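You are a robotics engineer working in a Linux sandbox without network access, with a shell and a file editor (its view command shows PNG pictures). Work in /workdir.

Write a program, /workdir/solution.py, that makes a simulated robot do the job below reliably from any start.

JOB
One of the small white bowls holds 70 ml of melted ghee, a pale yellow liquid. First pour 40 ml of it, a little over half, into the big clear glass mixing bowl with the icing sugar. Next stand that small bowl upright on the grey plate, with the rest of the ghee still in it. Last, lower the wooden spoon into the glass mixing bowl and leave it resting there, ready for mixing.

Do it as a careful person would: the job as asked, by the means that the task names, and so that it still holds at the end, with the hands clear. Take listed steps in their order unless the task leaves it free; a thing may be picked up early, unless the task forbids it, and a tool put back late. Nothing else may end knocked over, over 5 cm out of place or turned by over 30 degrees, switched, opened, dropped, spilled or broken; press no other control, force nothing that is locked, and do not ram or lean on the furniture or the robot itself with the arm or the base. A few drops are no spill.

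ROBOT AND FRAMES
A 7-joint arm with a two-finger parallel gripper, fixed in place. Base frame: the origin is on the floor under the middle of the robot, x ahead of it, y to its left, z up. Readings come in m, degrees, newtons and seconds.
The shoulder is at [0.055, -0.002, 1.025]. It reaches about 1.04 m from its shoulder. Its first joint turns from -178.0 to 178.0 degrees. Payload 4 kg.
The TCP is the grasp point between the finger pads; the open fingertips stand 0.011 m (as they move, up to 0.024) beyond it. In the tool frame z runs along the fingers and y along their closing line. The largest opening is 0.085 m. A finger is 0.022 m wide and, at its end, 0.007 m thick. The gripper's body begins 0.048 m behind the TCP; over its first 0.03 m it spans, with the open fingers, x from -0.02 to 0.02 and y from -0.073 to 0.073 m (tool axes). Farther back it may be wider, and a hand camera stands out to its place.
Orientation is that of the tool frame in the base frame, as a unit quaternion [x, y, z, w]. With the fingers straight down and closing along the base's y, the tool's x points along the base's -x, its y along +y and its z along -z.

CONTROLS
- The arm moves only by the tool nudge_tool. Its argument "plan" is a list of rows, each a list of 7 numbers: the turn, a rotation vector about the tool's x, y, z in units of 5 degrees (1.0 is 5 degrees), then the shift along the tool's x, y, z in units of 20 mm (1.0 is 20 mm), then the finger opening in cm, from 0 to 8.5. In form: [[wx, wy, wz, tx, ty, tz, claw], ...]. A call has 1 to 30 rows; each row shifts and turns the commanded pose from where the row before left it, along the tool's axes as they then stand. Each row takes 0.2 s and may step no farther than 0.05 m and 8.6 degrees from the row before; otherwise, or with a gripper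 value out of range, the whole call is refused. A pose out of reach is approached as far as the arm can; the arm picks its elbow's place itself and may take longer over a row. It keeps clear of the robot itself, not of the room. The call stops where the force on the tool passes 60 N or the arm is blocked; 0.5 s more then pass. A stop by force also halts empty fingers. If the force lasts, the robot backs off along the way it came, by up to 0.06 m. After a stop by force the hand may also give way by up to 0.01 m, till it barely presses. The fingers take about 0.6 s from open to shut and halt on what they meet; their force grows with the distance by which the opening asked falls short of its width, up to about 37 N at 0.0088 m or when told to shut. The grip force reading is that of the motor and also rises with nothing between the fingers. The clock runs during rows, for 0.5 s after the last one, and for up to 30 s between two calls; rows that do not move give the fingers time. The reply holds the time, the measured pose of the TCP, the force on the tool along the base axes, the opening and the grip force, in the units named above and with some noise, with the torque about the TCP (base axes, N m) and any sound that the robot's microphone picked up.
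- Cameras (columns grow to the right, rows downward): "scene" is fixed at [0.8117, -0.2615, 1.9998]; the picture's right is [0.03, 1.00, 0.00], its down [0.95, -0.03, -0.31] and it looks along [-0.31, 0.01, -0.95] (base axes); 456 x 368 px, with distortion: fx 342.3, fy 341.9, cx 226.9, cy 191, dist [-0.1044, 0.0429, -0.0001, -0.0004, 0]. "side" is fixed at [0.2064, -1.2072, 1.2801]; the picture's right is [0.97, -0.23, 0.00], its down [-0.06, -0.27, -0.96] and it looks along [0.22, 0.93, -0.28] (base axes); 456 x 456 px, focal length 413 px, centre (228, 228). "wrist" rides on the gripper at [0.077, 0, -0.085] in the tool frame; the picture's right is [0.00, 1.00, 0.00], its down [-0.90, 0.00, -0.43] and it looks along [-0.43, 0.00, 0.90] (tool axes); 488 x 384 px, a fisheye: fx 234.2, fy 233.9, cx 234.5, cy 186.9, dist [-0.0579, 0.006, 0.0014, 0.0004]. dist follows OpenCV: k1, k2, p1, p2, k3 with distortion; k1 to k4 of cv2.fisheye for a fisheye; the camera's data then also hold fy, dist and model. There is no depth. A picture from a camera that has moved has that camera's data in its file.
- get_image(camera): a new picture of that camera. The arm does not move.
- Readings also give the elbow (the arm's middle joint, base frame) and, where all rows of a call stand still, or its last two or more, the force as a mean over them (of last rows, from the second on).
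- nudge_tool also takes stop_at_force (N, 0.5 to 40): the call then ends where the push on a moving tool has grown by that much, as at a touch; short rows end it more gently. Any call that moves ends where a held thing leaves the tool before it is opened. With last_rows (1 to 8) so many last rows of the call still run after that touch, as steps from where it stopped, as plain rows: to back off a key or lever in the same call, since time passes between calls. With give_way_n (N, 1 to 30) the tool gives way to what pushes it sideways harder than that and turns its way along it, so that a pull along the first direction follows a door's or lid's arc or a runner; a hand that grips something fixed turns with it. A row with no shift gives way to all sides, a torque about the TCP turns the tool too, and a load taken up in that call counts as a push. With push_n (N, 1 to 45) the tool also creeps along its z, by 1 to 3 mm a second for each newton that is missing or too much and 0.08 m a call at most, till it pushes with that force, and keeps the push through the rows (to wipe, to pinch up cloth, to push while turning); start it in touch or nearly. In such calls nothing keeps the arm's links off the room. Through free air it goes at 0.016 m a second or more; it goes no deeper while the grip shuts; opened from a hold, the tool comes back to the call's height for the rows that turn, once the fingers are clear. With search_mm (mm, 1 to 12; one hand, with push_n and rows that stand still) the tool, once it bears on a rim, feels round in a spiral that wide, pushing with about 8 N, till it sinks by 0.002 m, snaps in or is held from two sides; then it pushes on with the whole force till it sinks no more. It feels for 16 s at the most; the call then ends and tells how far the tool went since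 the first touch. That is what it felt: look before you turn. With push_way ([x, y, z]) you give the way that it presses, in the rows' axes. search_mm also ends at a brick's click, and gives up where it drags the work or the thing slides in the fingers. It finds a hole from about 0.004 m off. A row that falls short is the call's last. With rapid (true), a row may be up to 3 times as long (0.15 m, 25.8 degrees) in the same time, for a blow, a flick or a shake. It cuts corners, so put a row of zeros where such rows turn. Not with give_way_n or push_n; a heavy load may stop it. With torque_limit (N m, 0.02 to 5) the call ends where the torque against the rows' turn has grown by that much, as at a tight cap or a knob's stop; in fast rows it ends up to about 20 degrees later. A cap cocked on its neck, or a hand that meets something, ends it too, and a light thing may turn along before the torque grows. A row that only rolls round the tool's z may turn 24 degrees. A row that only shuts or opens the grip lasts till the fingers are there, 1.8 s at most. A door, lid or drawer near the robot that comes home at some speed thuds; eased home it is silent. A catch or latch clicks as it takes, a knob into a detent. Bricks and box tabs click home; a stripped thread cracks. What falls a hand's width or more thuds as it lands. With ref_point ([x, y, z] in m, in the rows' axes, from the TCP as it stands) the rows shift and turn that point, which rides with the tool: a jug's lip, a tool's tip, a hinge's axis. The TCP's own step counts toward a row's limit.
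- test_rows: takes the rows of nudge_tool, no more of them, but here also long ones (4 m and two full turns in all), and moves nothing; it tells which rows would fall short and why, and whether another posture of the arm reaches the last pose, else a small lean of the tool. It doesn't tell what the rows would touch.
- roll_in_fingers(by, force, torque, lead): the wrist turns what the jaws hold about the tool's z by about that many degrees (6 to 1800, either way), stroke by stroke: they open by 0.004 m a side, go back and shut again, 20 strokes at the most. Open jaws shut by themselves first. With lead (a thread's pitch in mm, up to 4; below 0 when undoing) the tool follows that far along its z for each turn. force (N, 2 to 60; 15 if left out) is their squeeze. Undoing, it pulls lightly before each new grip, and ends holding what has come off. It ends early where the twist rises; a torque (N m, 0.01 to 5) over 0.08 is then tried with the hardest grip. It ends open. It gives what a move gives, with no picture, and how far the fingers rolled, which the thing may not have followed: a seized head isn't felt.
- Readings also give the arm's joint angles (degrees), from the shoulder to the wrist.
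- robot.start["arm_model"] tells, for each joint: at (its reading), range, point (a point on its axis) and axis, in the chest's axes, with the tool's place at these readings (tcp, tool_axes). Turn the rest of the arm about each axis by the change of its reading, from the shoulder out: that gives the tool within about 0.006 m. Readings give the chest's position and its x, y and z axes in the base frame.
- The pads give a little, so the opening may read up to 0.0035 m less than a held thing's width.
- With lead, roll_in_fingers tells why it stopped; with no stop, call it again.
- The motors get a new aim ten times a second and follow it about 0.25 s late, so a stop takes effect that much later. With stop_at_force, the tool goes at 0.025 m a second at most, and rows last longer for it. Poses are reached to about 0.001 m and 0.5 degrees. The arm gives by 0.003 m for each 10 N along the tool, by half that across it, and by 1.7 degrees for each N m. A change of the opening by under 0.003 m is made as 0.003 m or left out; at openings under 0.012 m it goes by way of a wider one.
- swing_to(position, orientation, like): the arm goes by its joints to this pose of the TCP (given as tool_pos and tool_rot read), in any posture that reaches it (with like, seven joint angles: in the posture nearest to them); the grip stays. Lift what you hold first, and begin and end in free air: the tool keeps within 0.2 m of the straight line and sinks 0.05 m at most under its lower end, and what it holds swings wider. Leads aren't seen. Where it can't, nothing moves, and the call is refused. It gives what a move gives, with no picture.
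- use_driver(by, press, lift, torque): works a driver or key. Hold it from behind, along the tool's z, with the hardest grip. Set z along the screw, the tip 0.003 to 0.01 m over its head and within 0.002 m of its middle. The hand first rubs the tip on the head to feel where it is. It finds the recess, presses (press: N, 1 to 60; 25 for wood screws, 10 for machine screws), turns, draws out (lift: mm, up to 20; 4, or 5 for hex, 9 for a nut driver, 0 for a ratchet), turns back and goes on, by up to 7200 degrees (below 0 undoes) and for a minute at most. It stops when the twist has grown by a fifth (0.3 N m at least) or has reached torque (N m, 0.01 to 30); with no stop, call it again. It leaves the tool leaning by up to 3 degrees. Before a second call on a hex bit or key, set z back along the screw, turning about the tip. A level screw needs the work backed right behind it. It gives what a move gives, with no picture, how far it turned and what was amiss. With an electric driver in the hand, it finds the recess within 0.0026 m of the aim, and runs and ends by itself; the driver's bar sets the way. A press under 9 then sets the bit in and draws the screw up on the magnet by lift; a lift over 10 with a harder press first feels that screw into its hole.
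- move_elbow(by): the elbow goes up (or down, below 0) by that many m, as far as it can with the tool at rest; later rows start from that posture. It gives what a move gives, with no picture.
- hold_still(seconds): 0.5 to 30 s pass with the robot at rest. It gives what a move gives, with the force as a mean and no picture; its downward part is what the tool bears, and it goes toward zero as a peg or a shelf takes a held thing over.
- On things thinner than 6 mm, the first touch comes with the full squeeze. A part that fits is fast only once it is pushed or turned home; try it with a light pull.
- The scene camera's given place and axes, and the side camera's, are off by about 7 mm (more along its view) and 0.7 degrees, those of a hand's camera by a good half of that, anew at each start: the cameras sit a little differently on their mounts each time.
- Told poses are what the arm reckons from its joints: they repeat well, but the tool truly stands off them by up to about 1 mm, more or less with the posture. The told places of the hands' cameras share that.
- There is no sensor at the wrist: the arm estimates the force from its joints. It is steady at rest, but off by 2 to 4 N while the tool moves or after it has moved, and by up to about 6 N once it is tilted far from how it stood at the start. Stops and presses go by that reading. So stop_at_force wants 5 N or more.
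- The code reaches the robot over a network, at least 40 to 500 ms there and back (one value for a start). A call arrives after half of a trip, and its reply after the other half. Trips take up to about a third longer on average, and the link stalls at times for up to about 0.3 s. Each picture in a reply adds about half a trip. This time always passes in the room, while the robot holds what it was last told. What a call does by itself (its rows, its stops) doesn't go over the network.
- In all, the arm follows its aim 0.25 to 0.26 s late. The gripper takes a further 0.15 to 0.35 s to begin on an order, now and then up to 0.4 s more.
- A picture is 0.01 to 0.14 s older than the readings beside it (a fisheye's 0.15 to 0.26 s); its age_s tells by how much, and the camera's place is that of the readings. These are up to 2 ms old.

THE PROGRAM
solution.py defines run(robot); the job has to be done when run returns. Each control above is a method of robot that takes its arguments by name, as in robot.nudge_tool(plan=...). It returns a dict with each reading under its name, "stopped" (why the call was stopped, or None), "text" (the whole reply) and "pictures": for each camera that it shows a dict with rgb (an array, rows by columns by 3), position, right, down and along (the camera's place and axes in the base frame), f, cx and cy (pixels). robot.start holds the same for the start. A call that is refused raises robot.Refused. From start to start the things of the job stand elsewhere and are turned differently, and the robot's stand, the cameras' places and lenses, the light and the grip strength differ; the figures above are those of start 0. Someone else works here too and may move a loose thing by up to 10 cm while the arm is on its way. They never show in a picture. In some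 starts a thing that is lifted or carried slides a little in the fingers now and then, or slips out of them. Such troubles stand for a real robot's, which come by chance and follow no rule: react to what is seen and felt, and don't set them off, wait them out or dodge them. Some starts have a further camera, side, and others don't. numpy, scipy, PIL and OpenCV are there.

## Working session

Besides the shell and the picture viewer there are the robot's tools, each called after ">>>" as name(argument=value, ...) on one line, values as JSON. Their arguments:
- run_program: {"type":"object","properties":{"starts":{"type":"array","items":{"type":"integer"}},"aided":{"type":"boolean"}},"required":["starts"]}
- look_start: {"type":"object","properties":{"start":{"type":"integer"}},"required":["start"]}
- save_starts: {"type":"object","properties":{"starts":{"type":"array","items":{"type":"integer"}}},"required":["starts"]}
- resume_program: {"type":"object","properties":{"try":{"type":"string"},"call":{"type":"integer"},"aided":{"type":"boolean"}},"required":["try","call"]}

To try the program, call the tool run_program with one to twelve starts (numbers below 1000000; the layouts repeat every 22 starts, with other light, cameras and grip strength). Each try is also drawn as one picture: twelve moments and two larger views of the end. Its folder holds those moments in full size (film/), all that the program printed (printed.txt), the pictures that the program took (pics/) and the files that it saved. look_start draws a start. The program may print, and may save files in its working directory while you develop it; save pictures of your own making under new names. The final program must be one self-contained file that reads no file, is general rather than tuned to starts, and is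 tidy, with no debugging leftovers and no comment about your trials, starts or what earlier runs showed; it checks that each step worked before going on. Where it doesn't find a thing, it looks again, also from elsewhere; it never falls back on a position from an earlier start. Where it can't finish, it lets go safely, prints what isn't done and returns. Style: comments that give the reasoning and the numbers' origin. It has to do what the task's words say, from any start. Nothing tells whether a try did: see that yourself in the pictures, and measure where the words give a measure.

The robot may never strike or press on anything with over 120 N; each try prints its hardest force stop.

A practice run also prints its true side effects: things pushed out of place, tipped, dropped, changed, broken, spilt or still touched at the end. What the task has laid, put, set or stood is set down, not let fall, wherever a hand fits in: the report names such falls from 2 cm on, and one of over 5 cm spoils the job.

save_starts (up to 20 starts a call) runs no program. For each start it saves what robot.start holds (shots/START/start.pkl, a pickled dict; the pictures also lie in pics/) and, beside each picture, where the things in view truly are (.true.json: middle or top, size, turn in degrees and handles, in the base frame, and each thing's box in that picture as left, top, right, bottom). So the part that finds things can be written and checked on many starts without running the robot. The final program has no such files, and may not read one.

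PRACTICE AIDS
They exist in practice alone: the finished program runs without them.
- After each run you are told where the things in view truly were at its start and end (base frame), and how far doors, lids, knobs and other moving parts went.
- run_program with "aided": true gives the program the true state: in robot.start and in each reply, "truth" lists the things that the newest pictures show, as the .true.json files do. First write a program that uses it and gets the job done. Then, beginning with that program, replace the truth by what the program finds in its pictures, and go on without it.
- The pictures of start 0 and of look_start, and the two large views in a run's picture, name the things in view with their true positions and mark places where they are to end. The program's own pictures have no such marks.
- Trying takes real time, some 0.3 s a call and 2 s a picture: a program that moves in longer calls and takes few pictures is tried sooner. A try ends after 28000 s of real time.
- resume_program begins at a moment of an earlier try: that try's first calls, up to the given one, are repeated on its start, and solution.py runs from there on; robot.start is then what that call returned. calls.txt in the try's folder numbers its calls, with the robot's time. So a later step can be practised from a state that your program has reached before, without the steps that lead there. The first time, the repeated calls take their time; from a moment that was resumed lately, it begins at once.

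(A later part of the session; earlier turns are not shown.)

>>> run_program(starts=[23,3])

```text
start 23: the program ran to its end; ended at 148 s after 78 calls; force stops 0; side effects: none; picture: runs/010_start23/film.png
truly, at the start (base frame, m): small bowl middle [0.798, -0.245, 0.888], turned 67.0 degrees; mixing bowl middle [0.746, -0.475, 0.919], turned 88.0 degrees; side plate middle [0.312, -0.204, 0.87], turned 106.0 degrees; wooden spoon middle [0.411, -0.516, 0.869], turned 163.0 degrees; dish of chopped pistachios middle [0.55, -0.05, 0.875], turned -90.0 degrees; pinch bowl middle [0.613, -0.261, 0.881], turned -90.0 degrees
truly, at the end (base frame, m): small bowl middle [0.303, -0.197, 0.894], turned -3.0 degrees; mixing bowl middle [0.746, -0.475, 0.919], turned 88.0 degrees; side plate middle [0.312, -0.204, 0.87], turned 106.0 degrees; wooden spoon middle [0.777, -0.432, 0.942], turned -129.0 degrees; pinch bowl middle [0.613, -0.261, 0.881], turned -90.0 degrees; fluted ramekin middle [0.687, -0.23, 0.879], turned -90.0 degrees; place mat middle [0.71, -0.466, 0.861], its own corners [[0.47, -0.3, 0.862], [0.47, -0.632, 0.862], [0.95, -0.633, 0.862], [0.95, -0.3, 0.862]], 100% lying open
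truly, parts that move: utensil drawer slides from 0 (shut) to 340 (open) mm: 0 at the start, 0 to 0 on the way, 0 at the end; kitchen scale tare button slides from 0 (shut) to 2 (open) mm: -0 at the start, -0 to -0 on the way, -0 at the end
#examine shift [0.85497194 3.01297927 5.94394531] ml [np.float64(68.89978605398268), np.float64(70.52000648215673)]
#bowl overlap 17.3 tilt 2.6 ml 70.1 score 0.99 w 0.0064 [-1.52307898 40.81638594 18.22482836]
#bowl overlap 18.4 tilt 1.8 ml 67.3 score 1.00 w 0.0064 [-1.95365081 40.9182593  17.34970253]
#bowl overlap 17.5 tilt 0.1 ml 70.0 score 1.00 w 0.0064 [-2.37763373 40.4581462  17.92969931]
#bowl overlap 17.4 tilt 1.0 ml 70.3 score 1.00 w 0.0064 [-3.15968747 41.34467042 17.60968118]
#bowl overlap 17.3 tilt 0.5 ml 35.3 score 0.99 w 0.0064 [-2.75727307 40.32177641 17.53792665]
#tilt 47.8 aim 36.5 before 70.3 after 35.3 keep 29.7
#bowl overlap 16.7 tilt 0.4 ml 35.6 score 1.00 w 0.0064 [-3.30077468 40.83540527 17.69132539]
#bowl overlap 16.8 tilt 0.4 ml 29.9 score 0.98 w 0.0064 [-3.28587302 40.55112951 17.60940204]
#tilt 50.1 aim 29.7 before 35.6 after 29.9 keep 29.7
#bowl overlap 16.1 tilt 0.3 ml 30.1 score 0.98 w 0.0064 [-2.86870125 40.37306478 18.21247725]
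Poured about 40 ml of ghee; 30 ml are left.
#bowl overlap 16.3 tilt 0.6 ml 23.8 score 1.00 w 0.0064 [-3.59469506 40.87684648 17.89173556]
#bowl overlap 21.6 tilt 4.5 ml 28.5 score 1.00 w 0.0064 [-3.37347161 42.28592129 15.43144501]
#bowl overlap 23.7 tilt 0.5 ml 28.2 score 1.00 w 0.0064 [-2.50837821 42.1706644  13.93936563]
#bowl overlap 16.3 tilt 4.6 ml 28.8 score 0.99 w 0.0064 [-3.15786478 42.6344945  19.44510798]
#set down False gap -7.0
The small bowl stands on the plate with about 30 ml of ghee.
#spoon hover 0.74 3.8
#spoon held 0.73 [-5.33970893 -0.19310851 -3.31750135] [-1.24403865e-16  5.08630948e+00 -1.35294652e-01] w 0.012
#spoon held 0.74 [ 1.38413246  0.41292104 -2.07896787] [-1.54381538e-15  4.05966168e+00 -1.39581177e-01] w 0.012
#mixing moved 4
#spoon down True [-0.10034129 -1.08504764  2.6907032 ]
#spoon rest 0.78
The spoon rests in the mixing bowl.

start 3: the program ran to its end; ended at 161 s after 97 calls; force stops 0; side effects: none; picture: runs/010_start3/film.png
truly, at the start (base frame, m): small bowl middle [0.78, 0.3, 0.888], turned -128.0 degrees; mixing bowl middle [0.682, 0.049, 0.919], turned 105.0 degrees; side plate middle [0.248, 0.262, 0.87], turned 90.0 degrees; wooden spoon middle [0.271, 0.014, 0.868], turned -15.0 degrees; spatula middle [0.53, -0.185, 0.864], turned -8.0 degrees; pinch bowl middle [0.563, 0.289, 0.881], turned -90.0 degrees; place mat middle [0.66, 0.084, 0.861], its own corners [[0.42, 0.251, 0.862], [0.42, -0.082, 0.862], [0.9, -0.083, 0.862], [0.9, 0.25, 0.862]], 100% lying open
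truly, at the end (base frame, m): small bowl middle [0.247, 0.262, 0.894], turned -148.0 degrees; mixing bowl middle [0.682, 0.049, 0.919], turned 105.0 degrees; side plate middle [0.248, 0.262, 0.87], turned 90.0 degrees; wooden spoon middle [0.687, 0.007, 0.946], turned 95.0 degrees; place mat middle [0.66, 0.084, 0.861], its own corners [[0.42, 0.251, 0.862], [0.42, -0.082, 0.862], [0.9, -0.083, 0.862], [0.9, 0.25, 0.862]], 100% lying open; spatula middle [0.53, -0.185, 0.864], turned -8.0 degrees; pinch bowl middle [0.563, 0.289, 0.881], turned -90.0 degrees
truly, parts that move: kitchen scale tare button slides from 0 (shut) to 2 (open) mm: -0 at the start, -0 to -0 on the way, -0 at the end; utensil drawer slides from 0 (shut) to 340 (open) mm: 0 at the start, 0 to 0 on the way, 0 at the end; linen drawer slides from 0 (shut) to 340 (open) mm: 0 at the start, 0 to 0 on the way, 0 at the end; dial turns from 0 (shut) to 355 (open) degrees: 0 at the start, 0 to 0 on the way, 0 at the end
#examine shift [ 2.31865282 -1.8311163  -1.85426349] ml [np.float64(69.76902292959363), np.float64(71.49538916254596)]
#bowl overlap 18.0 tilt 2.2 ml 70.9 score 1.00 w 0.0056 [-0.15898044 43.51789176 18.12846838]
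#bowl overlap 13.4 tilt 4.2 ml 63.3 score 0.91 w 0.0056 [-0.9999141  40.7785464  19.49240426]
Could not yet pour 40 ml of ghee into the mixing bowl: the bowl is sliding out of the fingers.
#set down True gap -4.4
#examine shift [ 2.34380621 -2.41399219 -1.19627078] ml [np.float64(69.92099179025654), np.float64(71.62994620333258)]
#bowl overlap 22.4 tilt 2.2 ml 66.3 score 0.99 w 0.0065 [ 1.50520813 40.46472692 13.34145013]
#bowl overlap 17.9 tilt 2.9 ml 69.3 score 0.98 w 0.0065 [ 0.43562141 41.95197391 17.59637728]
#bowl overlap 17.1 tilt 0.4 ml 69.8 score 1.00 w 0.0065 [ 0.1914125  42.0874101  18.25722337]
#bowl overlap 23.2 tilt 4.4 ml 65.8 score 1.00 w 0.0065 [ 1.42105531 40.84322009 13.59926273]
#bowl overlap 21.0 tilt 0.2 ml 64.5 score 1.00 w 0.0065 [ 0.05876792 41.22918507 15.75659686]
#bowl overlap 18.3 tilt 1.7 ml 39.0 score 0.99 w 0.0065 [-2.58383321e-02  4.13433051e+01  1.73991148e+01]
#tilt 47.9 aim 36.3 before 64.5 after 39.0 keep 30.6
#bowl overlap 21.0 tilt 2.0 ml 32.0 score 1.00 w 0.0065 [ 1.15500023 39.25054388 13.98731614]
Poured about 39 ml of ghee; 32 ml are left.
#bowl overlap 19.6 tilt 1.7 ml 37.3 score 1.00 w 0.0065 [ 0.74283259 40.61452227 15.90134771]
#bowl overlap 18.3 tilt 0.7 ml 36.9 score 1.00 w 0.0065 [ 0.64486079 41.32591055 16.91706128]
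#bowl overlap 18.3 tilt 0.2 ml 35.9 score 1.00 w 0.0065 [ 0.93918587 40.58430375 16.7858603 ]
#bowl overlap 16.5 tilt 1.1 ml 38.7 score 0.99 w 0.0065 [ 0.45753559 42.32110713 18.8281311 ]
#bowl overlap 16.5 tilt 1.1 ml 35.3 score 1.00 w 0.0065 [ 0.25001691 41.09225166 17.88313701]
#set down False gap -5.7
The small bowl stands on the plate with about 39 ml of ghee.
#spoon hover 0.68 7.1
#spoon held 0.72 [-5.89919891 -0.84299101 -2.12136367] [ 3.34010521e-17  2.55835113e+00 -4.49172731e-01] w 0.0115
#spoon held 0.49 [-0.97821296 -1.56132829  0.35483698] [-2.62478068e-16 -1.15647758e+00  4.21247034e-01] w 0.0115
#mixing moved 6
#spoon down True [ 0.74379884 -3.27633815  2.11373056]
#spoon rest 0.74
The spoon rests in the mixing bowl.
```

View /workdir/runs/010_start23/film.png

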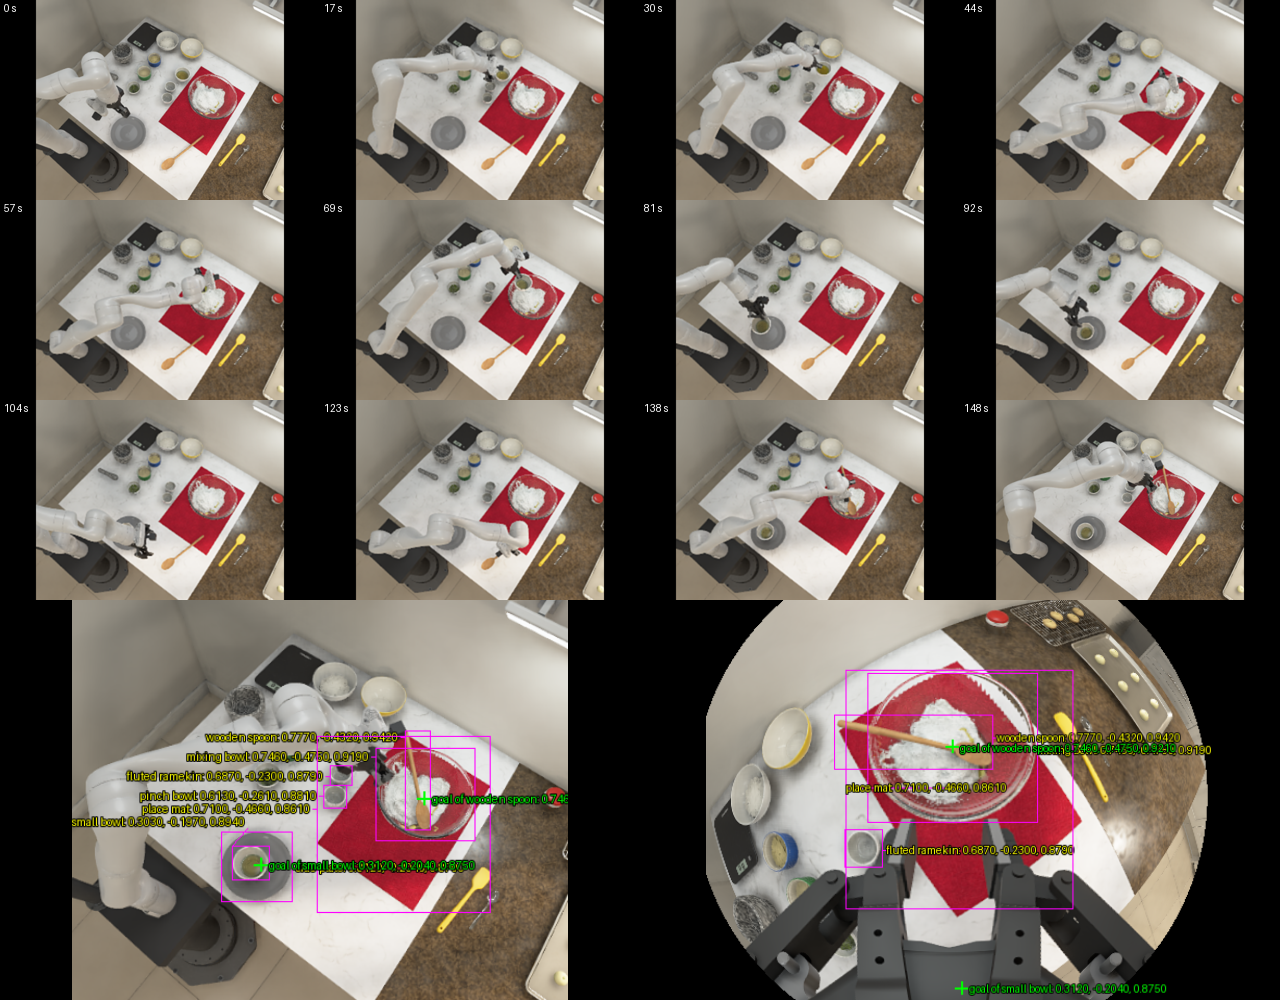

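```bash
cd /workdir; ls runs/010_start3/pics | head -80 | tr '\n' ' '; cat runs/010_start3/pics/$(ls runs/010_start3/pics | grep wrist.json | sed -n 8p); head -60 runs/010_start3/calls.txt | cut -c1-160
```

```text
000_scene.json 000_scene.png 000_side.json 000_side.png 000_wrist.json 000_wrist.png 003_wrist.json 003_wrist.png 005_wrist.json 005_wrist.png 008_wrist.json 008_wrist.png 010_wrist.json 010_wrist.png 013_wrist.json 013_wrist.png 016_wrist.json 016_wrist.png 019_wrist.json 019_wrist.png 030_wrist.json 030_wrist.png 033_wrist.json 033_wrist.png 035_wrist.json 035_wrist.png 038_wrist.json 038_wrist.png 040_wrist.json 040_wrist.png 044_wrist.json 044_wrist.png 046_wrist.json 046_wrist.png 049_wrist.json 049_wrist.png 051_wrist.json 051_wrist.png 054_wrist.json 054_wrist.png 062_wrist.json 062_wrist.png 064_wrist.json 064_wrist.png 068_wrist.json 068_wrist.png 070_wrist.json 070_wrist.png 073_wrist.json 073_wrist.png 075_wrist.json 075_wrist.png 077_wrist.json 077_wrist.png 085_wrist.json 085_wrist.png 086_wrist.json 086_wrist.png 089_wrist.json 089_wrist.png 092_wrist.json 092_wrist.png 093_scene.json 093_scene.png 095_wrist.json 095_wrist.png 100_wrist.json 100_wrist.png 106_wrist.json 106_wrist.png 111_wrist.json 111_wrist.png 119_wrist.json 119_wrist.png {"position": [0.7446, 0.3661, 1.0892], "right": [0.7705, -0.6054, 0.1997], "down": [-0.6227, -0.7819, 0.032], "along": [0.1368, -0.149, -0.9794], "f": 234.2, "cx": 234.5, "cy": 186.9, "fy": 233.9, "dist": [-0.0579, 0.006, 0.0014, 0.0004], "model": "fisheye", "age_s": 0.179}1 10.1 s swing_to
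2 10.3 s get_image
3 12.7 s nudge_tool
4 12.9 s get_image
5 17.0 s nudge_tool
6 17.2 s get_image
7 20.7 s nudge_tool
8 20.9 s get_image
9 23.7 s nudge_tool
10 23.9 s get_image
11 25.5 s nudge_tool
12 26.8 s nudge_tool
13 27.0 s get_image
14 29.0 s nudge_tool
15 29.2 s get_image
16 31.1 s nudge_tool
17 33.4 s nudge_tool
18 34.7 s nudge_tool
19 36.2 s nudge_tool
20 37.1 s nudge_tool
21 39.2 s nudge_tool
22 40.7 s nudge_tool
23 43.8 s swing_to
24 44.0 s get_image
25 46.5 s nudge_tool
26 46.7 s get_image
27 50.8 s nudge_tool
28 51.0 s get_image
29 54.5 s nudge_tool
30 54.7 s get_image
31 57.5 s nudge_tool
32 57.7 s get_image
33 59.4 s nudge_tool
34 60.5 s nudge_tool
35 60.7 s get_image
36 62.8 s nudge_tool
37 63.0 s get_image
38 65.7 s nudge_tool
39 65.9 s get_image
40 68.1 s nudge_tool
41 68.3 s get_image
42 70.8 s nudge_tool
43 71.0 s get_image
44 74.4 s nudge_tool
45 77.7 s nudge_tool
46 80.4 s hold_still
47 84.3 s nudge_tool
48 86.0 s hold_still
49 86.2 s get_image
50 87.5 s nudge_tool
51 87.7 s get_image
52 89.1 s nudge_tool
53 91.6 s nudge_tool
54 91.8 s get_image
55 94.7 s nudge_tool
56 94.9 s get_image
57 97.8 s nudge_tool
58 98.0 s get_image
59 100.5 s nudge_tool
60 100.7 s get_image
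```

```bash
cd /workdir && ls && wc -l src/*.py && cat src/a_base.py src/c_bowl.py
```

```text
build.sh
dev
pics
runs
shots
solution.py
src
start0
view
  127 src/a_base.py
  248 src/b_vision.py
  108 src/c_bowl.py
  180 src/d_arm.py
  182 src/e_plans.py
  371 src/f_job.py
 1216 total
"""Pour 40 ml of ghee into the mixing bowl, stand its bowl on the plate, lay the spoon in.

The small bowl is wider than the jaws, so it is pinched by its wall, just short of the
ghee, and tipped away from the fingers. The amount is read from the level of the ghee in
the hand camera's picture: the bowl is tipped a little too little, levelled, read, and
tipped again for the rest. The scene camera tells roughly where things are; the hand camera
confirms each right before it is used, since things may be moved or slide in the fingers.

Lengths are in m, angles in degrees, places in the base frame unless said otherwise.
"""
import itertools
from collections import namedtuple

import cv2
import numpy as np
from scipy.ndimage import gaussian_filter1d, map_coordinates
from scipy.optimize import least_squares
from scipy.spatial.transform import Rotation

# ---------------------------------------------------------------- the things

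TO_POUR = 40.0                  # ml, from the job
COUNTER = 0.860                 # height of the worktop

# Small bowl. Its pose is that of the middle of its rim; depths count down from there.
BOWL_HEIGHT = 0.0555
BOWL_WALL_RADIUS = 0.0460       # middle of the wall at the rim, where the jaws meet
BOWL_EDGE_RADIUS = 0.0434       # where the shaded inside meets the lit top of the rim
BOWL_FLARE = 13.0               # lean of the upper wall; at this lean a pinch holds it level
# Per depth of the ghee's surface: the radius of its shoreline, measured in close pictures,
# and the amount, found by weighing at 0.91 g/ml (continued by geometry at both ends).
GHEE_DEPTH = np.array([14.0, 20.0, 24.6, 28.2, 31.5, 35.1, 39.0, 42.0, 46.0]) / 1000
GHEE_RADIUS = np.array([40.4, 38.6, 36.9, 35.4, 33.7, 31.6, 28.2, 24.5, 15.0]) / 1000
GHEE_ML = np.array([128.0, 93.5, 70.0, 53.0, 38.8, 25.0, 12.8, 5.5, 0.0])
# What stays in the bowl after it has been held at a tilt for a few seconds.
POUR_TILT = np.array([15.0, 28.0, 36.0, 42.0, 46.0, 50.5, 54.0, 59.0, 64.0])
POUR_LEFT_ML = np.array([135.0, 95.0, 70.0, 52.0, 41.0, 30.0, 22.0, 13.0, 7.5])

# Mixing bowl: the line of its glass as (radius, height), from the middle out to the rim.
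MIXING_WALL = np.array([[0.0, 0.866], [0.060, 0.866], [0.088, 0.876], [0.112, 0.905],
                        [0.128, 0.945], [0.138, 0.975]])
MIXING_RADIUS, MIXING_RIM = MIXING_WALL[-1]

PLATE_RADIUS, PLATE_RIM, PLATE_WELL = 0.099, 0.879, 0.869

# Spoon. Its frame lies in the middle of its length on the handle's axis, x toward the head.
SPOON_HALF = 0.1495
SPOON_HANDLE_RADIUS = 0.006
SPOON_HEAD = (0.1135, 0.036, 0.024)     # middle along x, half length, half width

# ---------------------------------------------------------------- geometry

X, Y, UP = np.eye(3)


def unit(v):
    v = np.asarray(v, float)
    return v / np.linalg.norm(v, axis=-1, keepdims=True)


def turn(axis, degrees):
    return cv2.Rodrigues(axis * np.radians(degrees))[0]


def axes_from(z, x):
    """Axes with this z, and with their x as near the given one as can be."""
    z = unit(z)
    x = unit(x - z * np.dot(z, x))
    return np.column_stack([x, np.cross(z, x), z])


def heading(degrees):
    return np.array([np.cos(np.radians(degrees)), np.sin(np.radians(degrees)), 0.0])


def bearing(v):
    return np.degrees(np.arctan2(v[1], v[0]))


def angle_between(a, b):
    return np.degrees(np.arccos(np.clip(np.dot(unit(a), unit(b)), -1, 1)))


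def at_height(p, z):
    return np.array([p[0], p[1], z])


def apart(a, b):
    """Distance over the ground."""
    return np.hypot(a[0] - b[0], a[1] - b[1])


def spokes(n):
    """n level unit vectors, evenly spread."""
    return np.array([heading(a) for a in np.arange(n) * 360 / n])


def wrapped(degrees):
    return (degrees + 180) % 360 - 180


class Pose:
    """A frame: origin p and axes R (columns). a @ b is b, given in a's frame."""

    def __init__(self, p, R=np.eye(3)):
        self.p, self.R = np.array(p, float), np.array(R, float)

    def __matmul__(self, other):
        return Pose(self.p + self.R @ other.p, self.R @ other.R)

    def __add__(self, shift):
        return Pose(self.p + shift, self.R)

    def inverse(self):
        return Pose(-self.R.T @ self.p, self.R.T)

    def points(self, local):
        return np.asarray(local) @ self.R.T + self.p

    def rotvec_to(self, other):
        return Rotation.from_matrix(self.R.T @ other.R).as_rotvec()

    def toward(self, other, share):
        step = Rotation.from_rotvec(self.rotvec_to(other) * share).as_matrix()
        return Pose(self.p + (other.p - self.p) * share, self.R @ step)


BowlFit = namedtuple("BowlFit", "pose ml score")


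class BowlModel:
    """The small bowl's rim and the ghee's shoreline, as they would look from one camera.

    A trial v has seven numbers: a shift and a turn of the expected pose, in the axes of
    `pivot` and about its origin, and a change of the ghee's depth. Trials come in rows.
    """

    SPOKES = spokes(72)

    def __init__(self, view, expected, ml, pivot):
        self.view, self.expected, self.pivot = view, expected, pivot
        self.depth = np.interp(-ml, -GHEE_ML, GHEE_DEPTH)

    def poses(self, v):
        return nudged(self.expected, self.pivot, v)

    def rim(self, v, grow=0.0):
        middles, axes = self.poses(v)
        return middles[:, None] + (BOWL_EDGE_RADIUS + grow) * self.SPOKES @ axes.transpose(0, 2, 1)

    def shore(self, v, grow=0.0):
        # The surface stays level: its middle hangs under the point where the normals of
        # the wall meet the bowl's axis.
        middles, axes = self.poses(v)
        depth = self.depth + v[:, 6:]
        radius, above, below = (np.interp(depth + d, GHEE_DEPTH, GHEE_RADIUS) for d in (0, -0.002, 0.002))
        hang = radius * (above - below) / 0.004
        centres = middles - axes[:, :, 2] * (depth - hang) - UP * hang
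        return centres[:, None] + (radius + grow)[:, None] * self.SPOKES

    def rim_shows(self, v):
        """The inside of the wall faces the camera only on the far side and the flanks."""
        middles, axes = self.poses(v)
        outward = self.SPOKES @ axes.transpose(0, 2, 1)
        sight = unit(self.rim(v) - self.view.place)
        return (outward * sight).sum(axis=2) > 0.0

    def shore_shows(self, v):
        """The near rim may hide a part of the shoreline."""
        middles, axes = self.poses(v)
        sight, normal = self.shore(v) - self.view.place, axes[:, None, :, 2]
        share = ((middles - self.view.place)[:, None] * normal).sum(axis=2) / (sight * normal).sum(axis=2)
        crossing = self.view.place + sight * share[..., None]
        return np.linalg.norm(crossing - middles[:, None], axis=2) < BOWL_EDGE_RADIUS - 0.002


def edge_near(image, pixels, outward, reach):
    """The steepest outward rise within `reach` pixels of each point: its place and slope."""
    step = 0.25
    offsets = np.arange(-reach - 2, reach + 2 + step, step)
    profiles = sample(image, pixels[:, None] + offsets[None, :, None] * outward[:, None])
    slopes = gaussian_filter1d(profiles, 0.6 / step, axis=1, order=1) / step
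    margin = int(2 / step)
    peak = margin + np.argmax(slopes[:, margin:-margin], axis=1)
    before, top, after = (slopes[np.arange(len(peak)), peak + k] for k in (-1, 0, 1))
    between = np.clip(0.5 * (before - after) / np.minimum(before - 2 * top + after, -1e-9), -1, 1)
    return pixels + (offsets[peak] + between * step)[:, None] * outward, top


def fit_bowl(view, expected, ml, pivot, spread):
    """The small bowl's pose and content from a close picture; `spread` is each number's doubt.

    The rim fixes where the bowl is, and so the shoreline's size tells its depth.
    """
    model, spread = BowlModel(view, expected, ml, pivot), np.array(spread, float)
    red, _, blue = np.moveaxis(view.rgb + 10, -1, 0)
    # Per line: its points, where it shows, what rises outward across it and by how much.
    # The red channel is blind to the ghee's glow on the wall, the blue one keenest to it.
    lines = [(model.rim, model.rim_shows, np.log(red), 0.08),
             (model.shore, model.shore_shows, np.log(blue * blue / red), 0.3)]

    def shares_matched(v, width):
        shares = []
        for points, shows, image, rise in lines:
            inner, outer = (view.project(points(v, grow)) for grow in (-width, width))
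            counted = shows(v) & view.sees(inner) & view.sees(outer)
            match = np.clip((sample(image, outer) - sample(image, inner)) / rise, 0, 1)
            shares.append((match * counted).sum(axis=1) / np.maximum(counted.sum(axis=1), 20))
        return np.array(shares)

    # Coarsely first, with an ever finer comb; then both lines to a fraction of a pixel.
    v = best_trial([lambda trials, width=width: shares_matched(trials, width).sum(axis=0)
                    for width in (0.003, 0.0025, 0.002, 0.0015, 0.0015)], spread, 900)
    for reach in (3, 2, 1.5):
        marks = []
        for (points, shows, _, _), image in zip(lines, (red, blue)):
            pixels = view.project(points(v[None])[0])
            along = np.roll(pixels, -1, axis=0) - np.roll(pixels, 1, axis=0)
            outward = unit(along[:, ::-1] * [1, -1])
            outward *= np.sign(np.sum(outward * (pixels - pixels.mean(axis=0))))
            found, slope = edge_near(image, pixels, outward, reach)
            keep = shows(v[None])[0] & view.sees(pixels) & (slope > 3)
            marks.append((points, found, outward, keep))

        def misfit(u):
            off = [((view.project(points(u[None] * spread)[0]) - found) * outward).sum(axis=1)[keep]
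                   for points, found, outward, keep in marks]
            return np.concatenate([*off, 0.5 * u])

        v = least_squares(misfit, v / spread, loss="soft_l1", f_scale=0.3).x * spread
    middles, axes = model.poses(v[None])
    return BowlFit(Pose(middles[0], axes[0]), np.interp(model.depth + v[6], GHEE_DEPTH, GHEE_ML),
                   shares_matched(v[None], 0.0015).min())
```

```bash
cd /workdir && cat src/f_job.py
```

```text
# ---------------------------------------------------------------- the job

# Doubts for fit_bowl: shift (3), turn (3), depth of the ghee. In the hand (tool axes) the
# bowl can only slide and turn in the plane of the pads.
STANDING = [0.006, 0.006, 0.003, 0.1, 0.1, 0.1, 0.004]
IN_HAND = [0.005, 0.001, 0.005, 0.7, 5.0, 0.7, 0.004]
BOWL_SURE = 0.5         # share of both lines that must match
LEAST_OVERLAP = 0.014   # with less of the wall between the pads, the bowl is gripped anew
POUR_TOLERANCE = 2.0    # ml; about as well as the level can be read
TOUCH = 6.0             # N; the force reading wanders by up to 4 N in a move


class Cook:
    """The three steps. Each can be begun again after `recover`."""

    def __init__(self, robot):
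        self.arm = Arm(robot)
        self.scene = View(robot.start["pictures"]["scene"])     # the newest scene picture
        self.where = {}         # per thing, the pose in which it was last seen
        self.holding = None     # the thing in the hand,
        self.held = None        # its pose in the tool frame
        self.taken_from = None  # and its pose before it was lifted
        self.ml = 70.0          # ghee in the small bowl as last read; at first, as the job says
        self.ml_to_keep = None

    # -- finding things

    def spot(self, thing, view, middle, half_span):
        pose, score = thing.find(view, middle, half_span)
        if score >= thing.sure:
            self.where[thing] = pose
        return score >= thing.sure

    def search(self, thing):
        """With an empty hand: find the thing from afar."""
        worktop = (SHOULDER + 0.25 * X, 0.95)
        if thing not in self.where and self.spot(thing, self.scene, *worktop):
            return
        # Look at its last place and then round the mixing bowl, which stands in the middle of
        # the work. The hand stays near the robot, off the walls, and each move also uncovers
        # something for the scene camera.
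        ahead = bearing(outward(self.where.get(MIXING_BOWL, self.arm.pose).p))
        targets = [self.where[thing].p] if thing in self.where else []
        targets += [SHOULDER + r * heading(ahead + a) for r, a in ((0.7, 10), (0.45, 45), (0.45, -40), (0.3, 0))]
        for target in targets:
            self.arm.swing(*viewpoint(at_height(target, COUNTER), 0.38))
            if self.spot(thing, self.arm.hand_view(), target, 0.45):
                return
            self.scene = self.arm.scene_view()
            if self.spot(thing, self.scene, *worktop):
                return
        raise Trouble(f"the {thing.name} was not found")

    def know(self, *things):
        for thing in things:
            if thing not in self.where:
                self.search(thing)

    def look_at(self, thing, distance):
        """With an empty hand: bring the thing's place up to date from nearby."""
        self.know(thing)
        for _ in range(2):
            self.arm.swing(*viewpoint(self.where[thing].p, distance))
            view = self.arm.hand_view()
            if self.spot(thing, view, self.where[thing].p, 0.2):
                return view
            self.search(thing)
        raise Trouble(f"the {thing.name} can't be made out from nearby")

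    def confirm(self, thing, view):
        """With a full hand: find the thing again, 0.1 away at most. Returns how far it moved."""
        before = self.where[thing].p
        if not (self.spot(thing, view, before, 0.14) or self.spot(thing, self.arm.scene_view(), before, 0.14)):
            del self.where[thing]
            raise Trouble(f"the {thing.name} is not where it was")
        return apart(before, self.where[thing].p)

    # -- the small bowl

    def see_standing_bowl(self, expected):
        fit = fit_bowl(self.arm.hand_view(), expected, self.ml, expected, STANDING)
        if fit.score < BOWL_SURE:
            raise Trouble("the bowl of ghee does not stand where it should")
        return fit

    def examine_bowl(self):
        """The standing bowl's place and content, to about 0.001 and 1 ml.

        The hand camera sits a few mm off its told place. That error turns with the hand and
        the bowl doesn't, so two pictures with the hand rolled either way tell the two apart.
        """
        foot = PLATE_WELL if self.bowl_is_on_plate() else COUNTER
        self.look_at(GHEE, 0.25)
        rough = at_height(self.where[GHEE].p, foot + BOWL_HEIGHT)
        rows, sides, amounts = [], [], []
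        for pose in viewpoint(rough, 0.13, rolls=(-50, 50)):
            self.arm.follow([pose])
            view = self.arm.hand_view()
            fit = fit_bowl(view, Pose(rough), self.ml, Pose(rough), STANDING)
            if fit.score < BOWL_SURE:
                raise Trouble("the bowl of ghee can't be made out from nearby")
            rows.append(np.column_stack([X, Y, -view.R]))
            sides.append(fit.pose.p - rough)
            amounts.append(fit.ml)
        dx, dy, *shift = np.linalg.lstsq(np.vstack(rows), np.concatenate(sides), rcond=None)[0]
        if np.linalg.norm(self.arm.camera_shift + shift) > 0.013:
            raise Trouble("the bowl of ghee was moved between two pictures")
        self.arm.camera_shift += shift
        self.where[GHEE], self.ml = Pose(rough + [dx, dy, 0]), np.mean(amounts)
        print(f"#examine shift {self.arm.camera_shift * 1000} ml {amounts}")

    def bowl_is_on_plate(self):
        return GHEE in self.where and PLATE in self.where and apart(self.where[GHEE].p, self.where[PLATE].p) < 0.035

    def take_bowl(self, next_place):
        self.examine_bowl()
        if self.ml_to_keep is None:
            self.ml_to_keep = self.ml - TO_POUR
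        bowl = self.where[GHEE]
        # As deep as the fingers go without dipping into the ghee, and the wall stays straight.
        depth = min(np.interp(-self.ml, -GHEE_ML, GHEE_DEPTH) - 0.001, 0.028)
        tool = plan_pinch(bowl, depth, self.where[MIXING_BOWL], next_place)
        self.arm.opening = PINCH_OPENING
        for height, step, touch in ((depth + 0.02, 0.03, None), (0, 0.01, TOUCH)):
            if self.arm.follow([tool + UP * height], step, touch=touch):
                raise Trouble("the fingers met something beside the bowl")
            if apart(self.see_standing_bowl(bowl).pose.p, bowl.p) > 0.005:
                raise Trouble("the bowl of ghee was moved")
        self.arm.set_opening(0)
        if not 0.003 < self.arm.width < 0.010:      # the wall is 0.005 to 0.007 thick
            raise Trouble("the fingers missed the bowl's wall")
        self.holding, self.held = GHEE, bowl_in_hand(self.arm.pose, bowl)
        self.taken_from = self.bowl()
        # A little way first: over the neighbours, and low enough for a slip to do no harm.
        for goal in (self.bowl() + UP * 0.015, self.bowl() + UP * 0.06, lifted(self.bowl(), self.held)):
            self.move_bowl([goal], step=0.012)
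            self.check_bowl()

    def bowl(self):
        return self.arm.pose @ self.held

    def move_bowl(self, path, step=0.02, turn_step=4.0, touch=None):
        """0.1 m and 20 degrees a second keep the ghee's swell well under the rim."""
        return self.arm.follow([drawn_in(pose @ self.held.inverse()) for pose in path], step, turn_step, touch)

    def check_bowl(self, least_overlap=LEAST_OVERLAP):
        """See how the bowl sits in the fingers and read the ghee. Returns the picture."""
        if self.arm.width < 0.002:
            raise Trouble("the bowl slipped out of the fingers")
        view = self.arm.hand_view()
        for doubt in (1, 2):
            fit = fit_bowl(view, self.bowl(), self.ml, self.arm.pose, doubt * np.array(IN_HAND))
            if fit.score >= BOWL_SURE:
                break
        else:
            raise Trouble("the bowl in the hand can't be made out")
        self.held, self.ml = bowl_in_hand(self.arm.pose, fit.pose), fit.ml
        print(f"#bowl overlap {overlap(self.held) * 1000:.1f} tilt {angle_between(fit.pose.R[:, 2], UP):.1f} ml {fit.ml:.1f} score {fit.score:.2f} w {self.arm.width} {self.held.p * 1000}")
        if overlap(self.held) < least_overlap:
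            raise Trouble("the bowl is sliding out of the fingers")
        view.hide(self.bowl().points(BOWL_BODY), margin=6)
        return view

    def carry_bowl(self, goal):
        """In short legs, each followed by a look at the grip. Returns the last picture."""
        for stop in arc(self.bowl(), goal, 0.17):
            self.move_bowl(arc(self.bowl(), stop, 0.02))
            # Going back for a new grip only pays while that is the shorter way.
            turn_back = apart(stop.p, self.taken_from.p) < apart(stop.p, goal.p) or self.ml > self.ml_to_keep + 6
            view = self.check_bowl(LEAST_OVERLAP if turn_back else 0)
        return view

    def set_bowl_down(self, standing):
        """From a little over its place: down till it touches, then let go."""
        self.move_bowl([standing + UP * 0.012], step=0.012)
        touched = self.move_bowl([standing + UP * -0.008], step=0.004, touch=TOUCH)
        gap = self.bowl().p[2] - standing.p[2]
        print(f"#set down {touched} gap {gap * 1000:.1f}")
        if gap > 0.007:
            raise Trouble("something is in the way under the bowl")
        self.where[GHEE] = Pose(at_height(self.bowl().p, standing.p[2]))
        self.arm.set_opening(PINCH_OPENING)
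        self.holding = None
        self.arm.follow([drawn_in(self.arm.pose + UP * 0.045)], step=0.015)

    def over_mixing_bowl(self):
        """Bring the level bowl to where it is poured from, and return that pose."""
        for _ in range(4):
            ready = plan_pour(self.held, self.where[MIXING_BOWL])
            if ready is None:
                raise Trouble("with this grip the mixing bowl is out of reach")
            view = self.carry_bowl(ready)
            # The level is read best, and the grip known best, once the bowl is level.
            if self.confirm(MIXING_BOWL, view) < 0.015 and angle_between(self.bowl().R[:, 2], UP) < 4:
                return ready
        raise Trouble("the bowl does not come to rest over the mixing bowl")

    def pour_ghee(self):
        def tilt_for(ml):
            return np.interp(-ml, -POUR_LEFT_ML, POUR_TILT)

        self.know(MIXING_BOWL, GHEE, PLATE)
        self.take_bowl(MIXING_BOWL)
        bias = 0.0      # how much more tilt this grip has needed than the table says
        for _ in range(8):
            ready = self.over_mixing_bowl()
            before, excess = self.ml, self.ml - self.ml_to_keep
            if excess < POUR_TOLERANCE:
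                print(f"Poured about {TO_POUR - excess:.0f} ml of ghee; {self.ml:.0f} ml are left.")
                return
            # Too much can't be taken back, so a long pour stops a sixth short.
            aim = self.ml_to_keep + (excess / 6 if excess > 12 else 0)
            tilt = tilt_for(aim) + bias
            brink = tilt_for(before) - 6
            self.move_bowl([tipped(ready, t) for t in np.linspace(0, brink, 12)[1:]])
            self.move_bowl([tipped(ready, t) for t in np.linspace(brink, tilt, 14)[1:]])
            self.arm.wait(2.0)
            self.ml = aim
            self.move_bowl([tipped(ready, t) for t in np.linspace(tilt, 0, 16)[1:]])
            self.arm.wait(1.0)
            self.check_bowl()
            print(f"#tilt {tilt:.1f} aim {aim:.1f} before {before:.1f} after {self.ml:.1f} keep {self.ml_to_keep:.1f}")
            bias = np.clip(tilt - tilt_for(self.ml) + (1.0 if before - self.ml < 1 else 0), -6, 10)
        raise Trouble("the ghee does not run as it should")

    def stand_bowl_on_plate(self):
        if self.holding is None:
            self.look_at(PLATE, 0.3)
            self.take_bowl(PLATE)
        for _ in range(4):
            standing = plan_stand(self.held, at_height(self.where[PLATE].p, PLATE_WELL + BOWL_HEIGHT))
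            if standing is None:
                raise Trouble("with this grip the plate is out of reach")
            if apart(self.bowl().p, standing.p) > 0.06:
                self.move_bowl([lifted(self.bowl(), self.held)])
                self.carry_bowl(lifted(standing, self.held))
            # From this low the plate shows all round the bowl.
            self.move_bowl([standing + UP * 0.04], step=0.015)
            if self.confirm(PLATE, self.check_bowl(0)) < 0.012:
                break
        else:
            raise Trouble("the plate does not stay in one place")
        self.set_bowl_down(standing)
        self.arm.opening = 0.085
        self.arm.follow([drawn_in(Pose(at_height(self.arm.pose.p, 1.02), self.arm.pose.R))])
        fit = self.see_standing_bowl(self.where[GHEE])
        self.where[GHEE] = fit.pose
        view = self.arm.hand_view()
        view.hide(fit.pose.points(BOWL_BODY))
        self.confirm(PLATE, view)
        if not self.bowl_is_on_plate():
            raise Trouble("the bowl is not in the middle of the plate")
        print(f"The small bowl stands on the plate with about {fit.ml:.0f} ml of ghee.")

    # -- the spoon

    def take_spoon(self):
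        self.arm.opening = 0.085
        self.look_at(MIXING_BOWL, 0.3)
        self.look_at(SPOON, 0.28)
        spoon = self.where[SPOON]
        tool = plan_spoon_grip(spoon, self.where[MIXING_BOWL])
        held = tool.inverse() @ spoon
        self.arm.set_opening(SPOON_OPENING)
        self.arm.swing(tool + UP * 0.05)
        spoon, score = SpoonModel(self.arm.hand_view()).fit(spoon, spoon, [0.005, 0.005, 0, 0, 0, 1.5])
        print(f"#spoon hover {score:.2f} {apart(spoon.p, self.where[SPOON].p) * 1000:.1f}")
        if score < SPOON.sure or apart(spoon.p, self.where[SPOON].p) > 0.02:
            raise Trouble("the spoon was moved")
        tool = spoon @ held.inverse()
        self.arm.follow([tool + UP * 0.015], step=0.02)
        self.arm.follow([tool], step=0.005, touch=TOUCH)
        if self.arm.pose.p[2] > tool.p[2] + 0.005:
            raise Trouble("the fingers met something beside the spoon")
        self.arm.set_opening(0)
        if not 0.008 < self.arm.width < 0.018:      # the handle is 0.012 thick
            raise Trouble("the fingers missed the spoon")
        self.holding, self.held, self.taken_from = SPOON, self.arm.pose.inverse() @ spoon, spoon
        self.arm.follow([drawn_in(self.arm.pose + UP * 0.04)], step=0.015)
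        self.check_spoon()
        self.arm.follow([spoon_aloft(self.arm.pose, self.held, SPOON_CARRY_HEIGHT)], step=0.025)

    def check_spoon(self):
        """See how the spoon sits in the fingers, if enough of it shows. Returns the picture."""
        if self.arm.width < 0.006:
            raise Trouble("the spoon slipped out of the fingers")
        view = self.arm.hand_view()
        spoon = self.arm.pose @ self.held
        # It can slide along its handle and pitch about the line between the pads.
        pads = Pose(spoon.p + spoon.R[:, 0] * self.held.inverse().points([0, 0, 0.016])[0], spoon.R)
        seen, score = SpoonModel(view).fit(spoon, pads, [0.006, 0.001, 0.001, 0, 4.0, 0.5])
        print(f"#spoon held {score:.2f} {spoon.R.T @ (seen.p - spoon.p) * 1000} {np.degrees(spoon.rotvec_to(seen))} w {self.arm.width}")
        if score >= SPOON.sure:
            self.held = self.arm.pose.inverse() @ seen
        return view

    def lay_spoon_in(self):
        self.take_spoon()
        for _ in range(4):
            rest = plan_rest(self.held, self.where[MIXING_BOWL])
            if rest is None:
                raise Trouble("with this grip the spoon can't be laid into the mixing bowl")
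            spoon, held = rest[1], self.held
            self.arm.glide(spoon_aloft(spoon @ held.inverse(), held, SPOON_CARRY_HEIGHT))
            self.arm.follow([spoon_aloft(spoon @ held.inverse(), held, MIXING_RIM + 0.025)], step=0.025)
            moved = self.confirm(MIXING_BOWL, self.check_spoon())
            print(f"#mixing moved {moved * 1000:.0f}")
            if moved < 0.02 and np.linalg.norm(held.rotvec_to(self.held)) < np.radians(10):
                break
        else:
            raise Trouble("the spoon does not come to rest over the mixing bowl")
        spoon = resting(self.where[MIXING_BOWL], *rest[2:])
        tool = spoon @ self.held.inverse()
        self.arm.follow([drawn_in(tool + UP * 0.03)], step=0.015)
        touched = self.arm.follow([drawn_in(tool + UP * -0.004)], step=0.005, touch=TOUCH)
        print(f"#spoon down {touched} {(self.arm.pose.p - tool.p) * 1000}")
        self.arm.set_opening(SPOON_OPENING)
        self.holding = None
        self.arm.follow([self.arm.pose + self.arm.pose.R[:, 2] * -0.03], step=0.015)
        view = self.look_at(MIXING_BOWL, 0.3)
        seen, score = SpoonModel(view).fit(resting(self.where[MIXING_BOWL], rest[2], 0),
                                           self.where[MIXING_BOWL], [0.01, 0.01, 0.003, 1, 1, 12])
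        print(f"#spoon rest {score:.2f}")
        if score < 0.3:
            raise Trouble("the spoon is not seen in the mixing bowl")
        print("The spoon rests in the mixing bowl.")

    # -- when something goes wrong

    def recover(self):
        """Put back what is held, open the hand and raise it."""
        if self.holding and self.arm.width < 0.002:
            self.holding = None
        if self.holding == GHEE:
            home = plan_stand(self.held, self.taken_from.p) or self.taken_from
            if apart(self.bowl().p, home.p) > 0.02:
                self.move_bowl([lifted(level(self.bowl().p, yaw_of(self.bowl())), self.held)])
                self.move_bowl(arc(self.bowl(), lifted(home, self.held), 0.02) + [home + UP * 0.06])
            self.set_bowl_down(home)
        elif self.holding == SPOON:
            tool = self.taken_from @ self.held.inverse()
            self.arm.follow([spoon_aloft(self.arm.pose, self.held, SPOON_CARRY_HEIGHT)])
            self.arm.glide(spoon_aloft(tool, self.held, SPOON_CARRY_HEIGHT))
            self.arm.follow([drawn_in(tool + UP * 0.03)])
            self.arm.follow([drawn_in(tool)], step=0.005, touch=TOUCH)
            self.holding = None
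        self.arm.set_opening(max(self.arm.opening, PINCH_OPENING))
        self.arm.rise()
        self.arm.set_opening(0.085)


def run(robot):
    cook = Cook(robot)
    steps = [("pour 40 ml of ghee into the mixing bowl", cook.pour_ghee),
             ("stand the small bowl on the plate", cook.stand_bowl_on_plate),
             ("lay the spoon into the mixing bowl", cook.lay_spoon_in)]
    setbacks = 0
    while steps and setbacks < 8:
        try:
            steps[0][1]()
            del steps[0]
        except (Trouble, robot.Refused) as trouble:
            setbacks += 1
            print(f"Could not yet {steps[0][0]}: {trouble}.")
            try:
                cook.recover()
            except (Trouble, robot.Refused) as trouble:
                print(f"Could not put things back: {trouble}.")
                break
    for task, _ in steps:
        print(f"Not done: {task}.")
```

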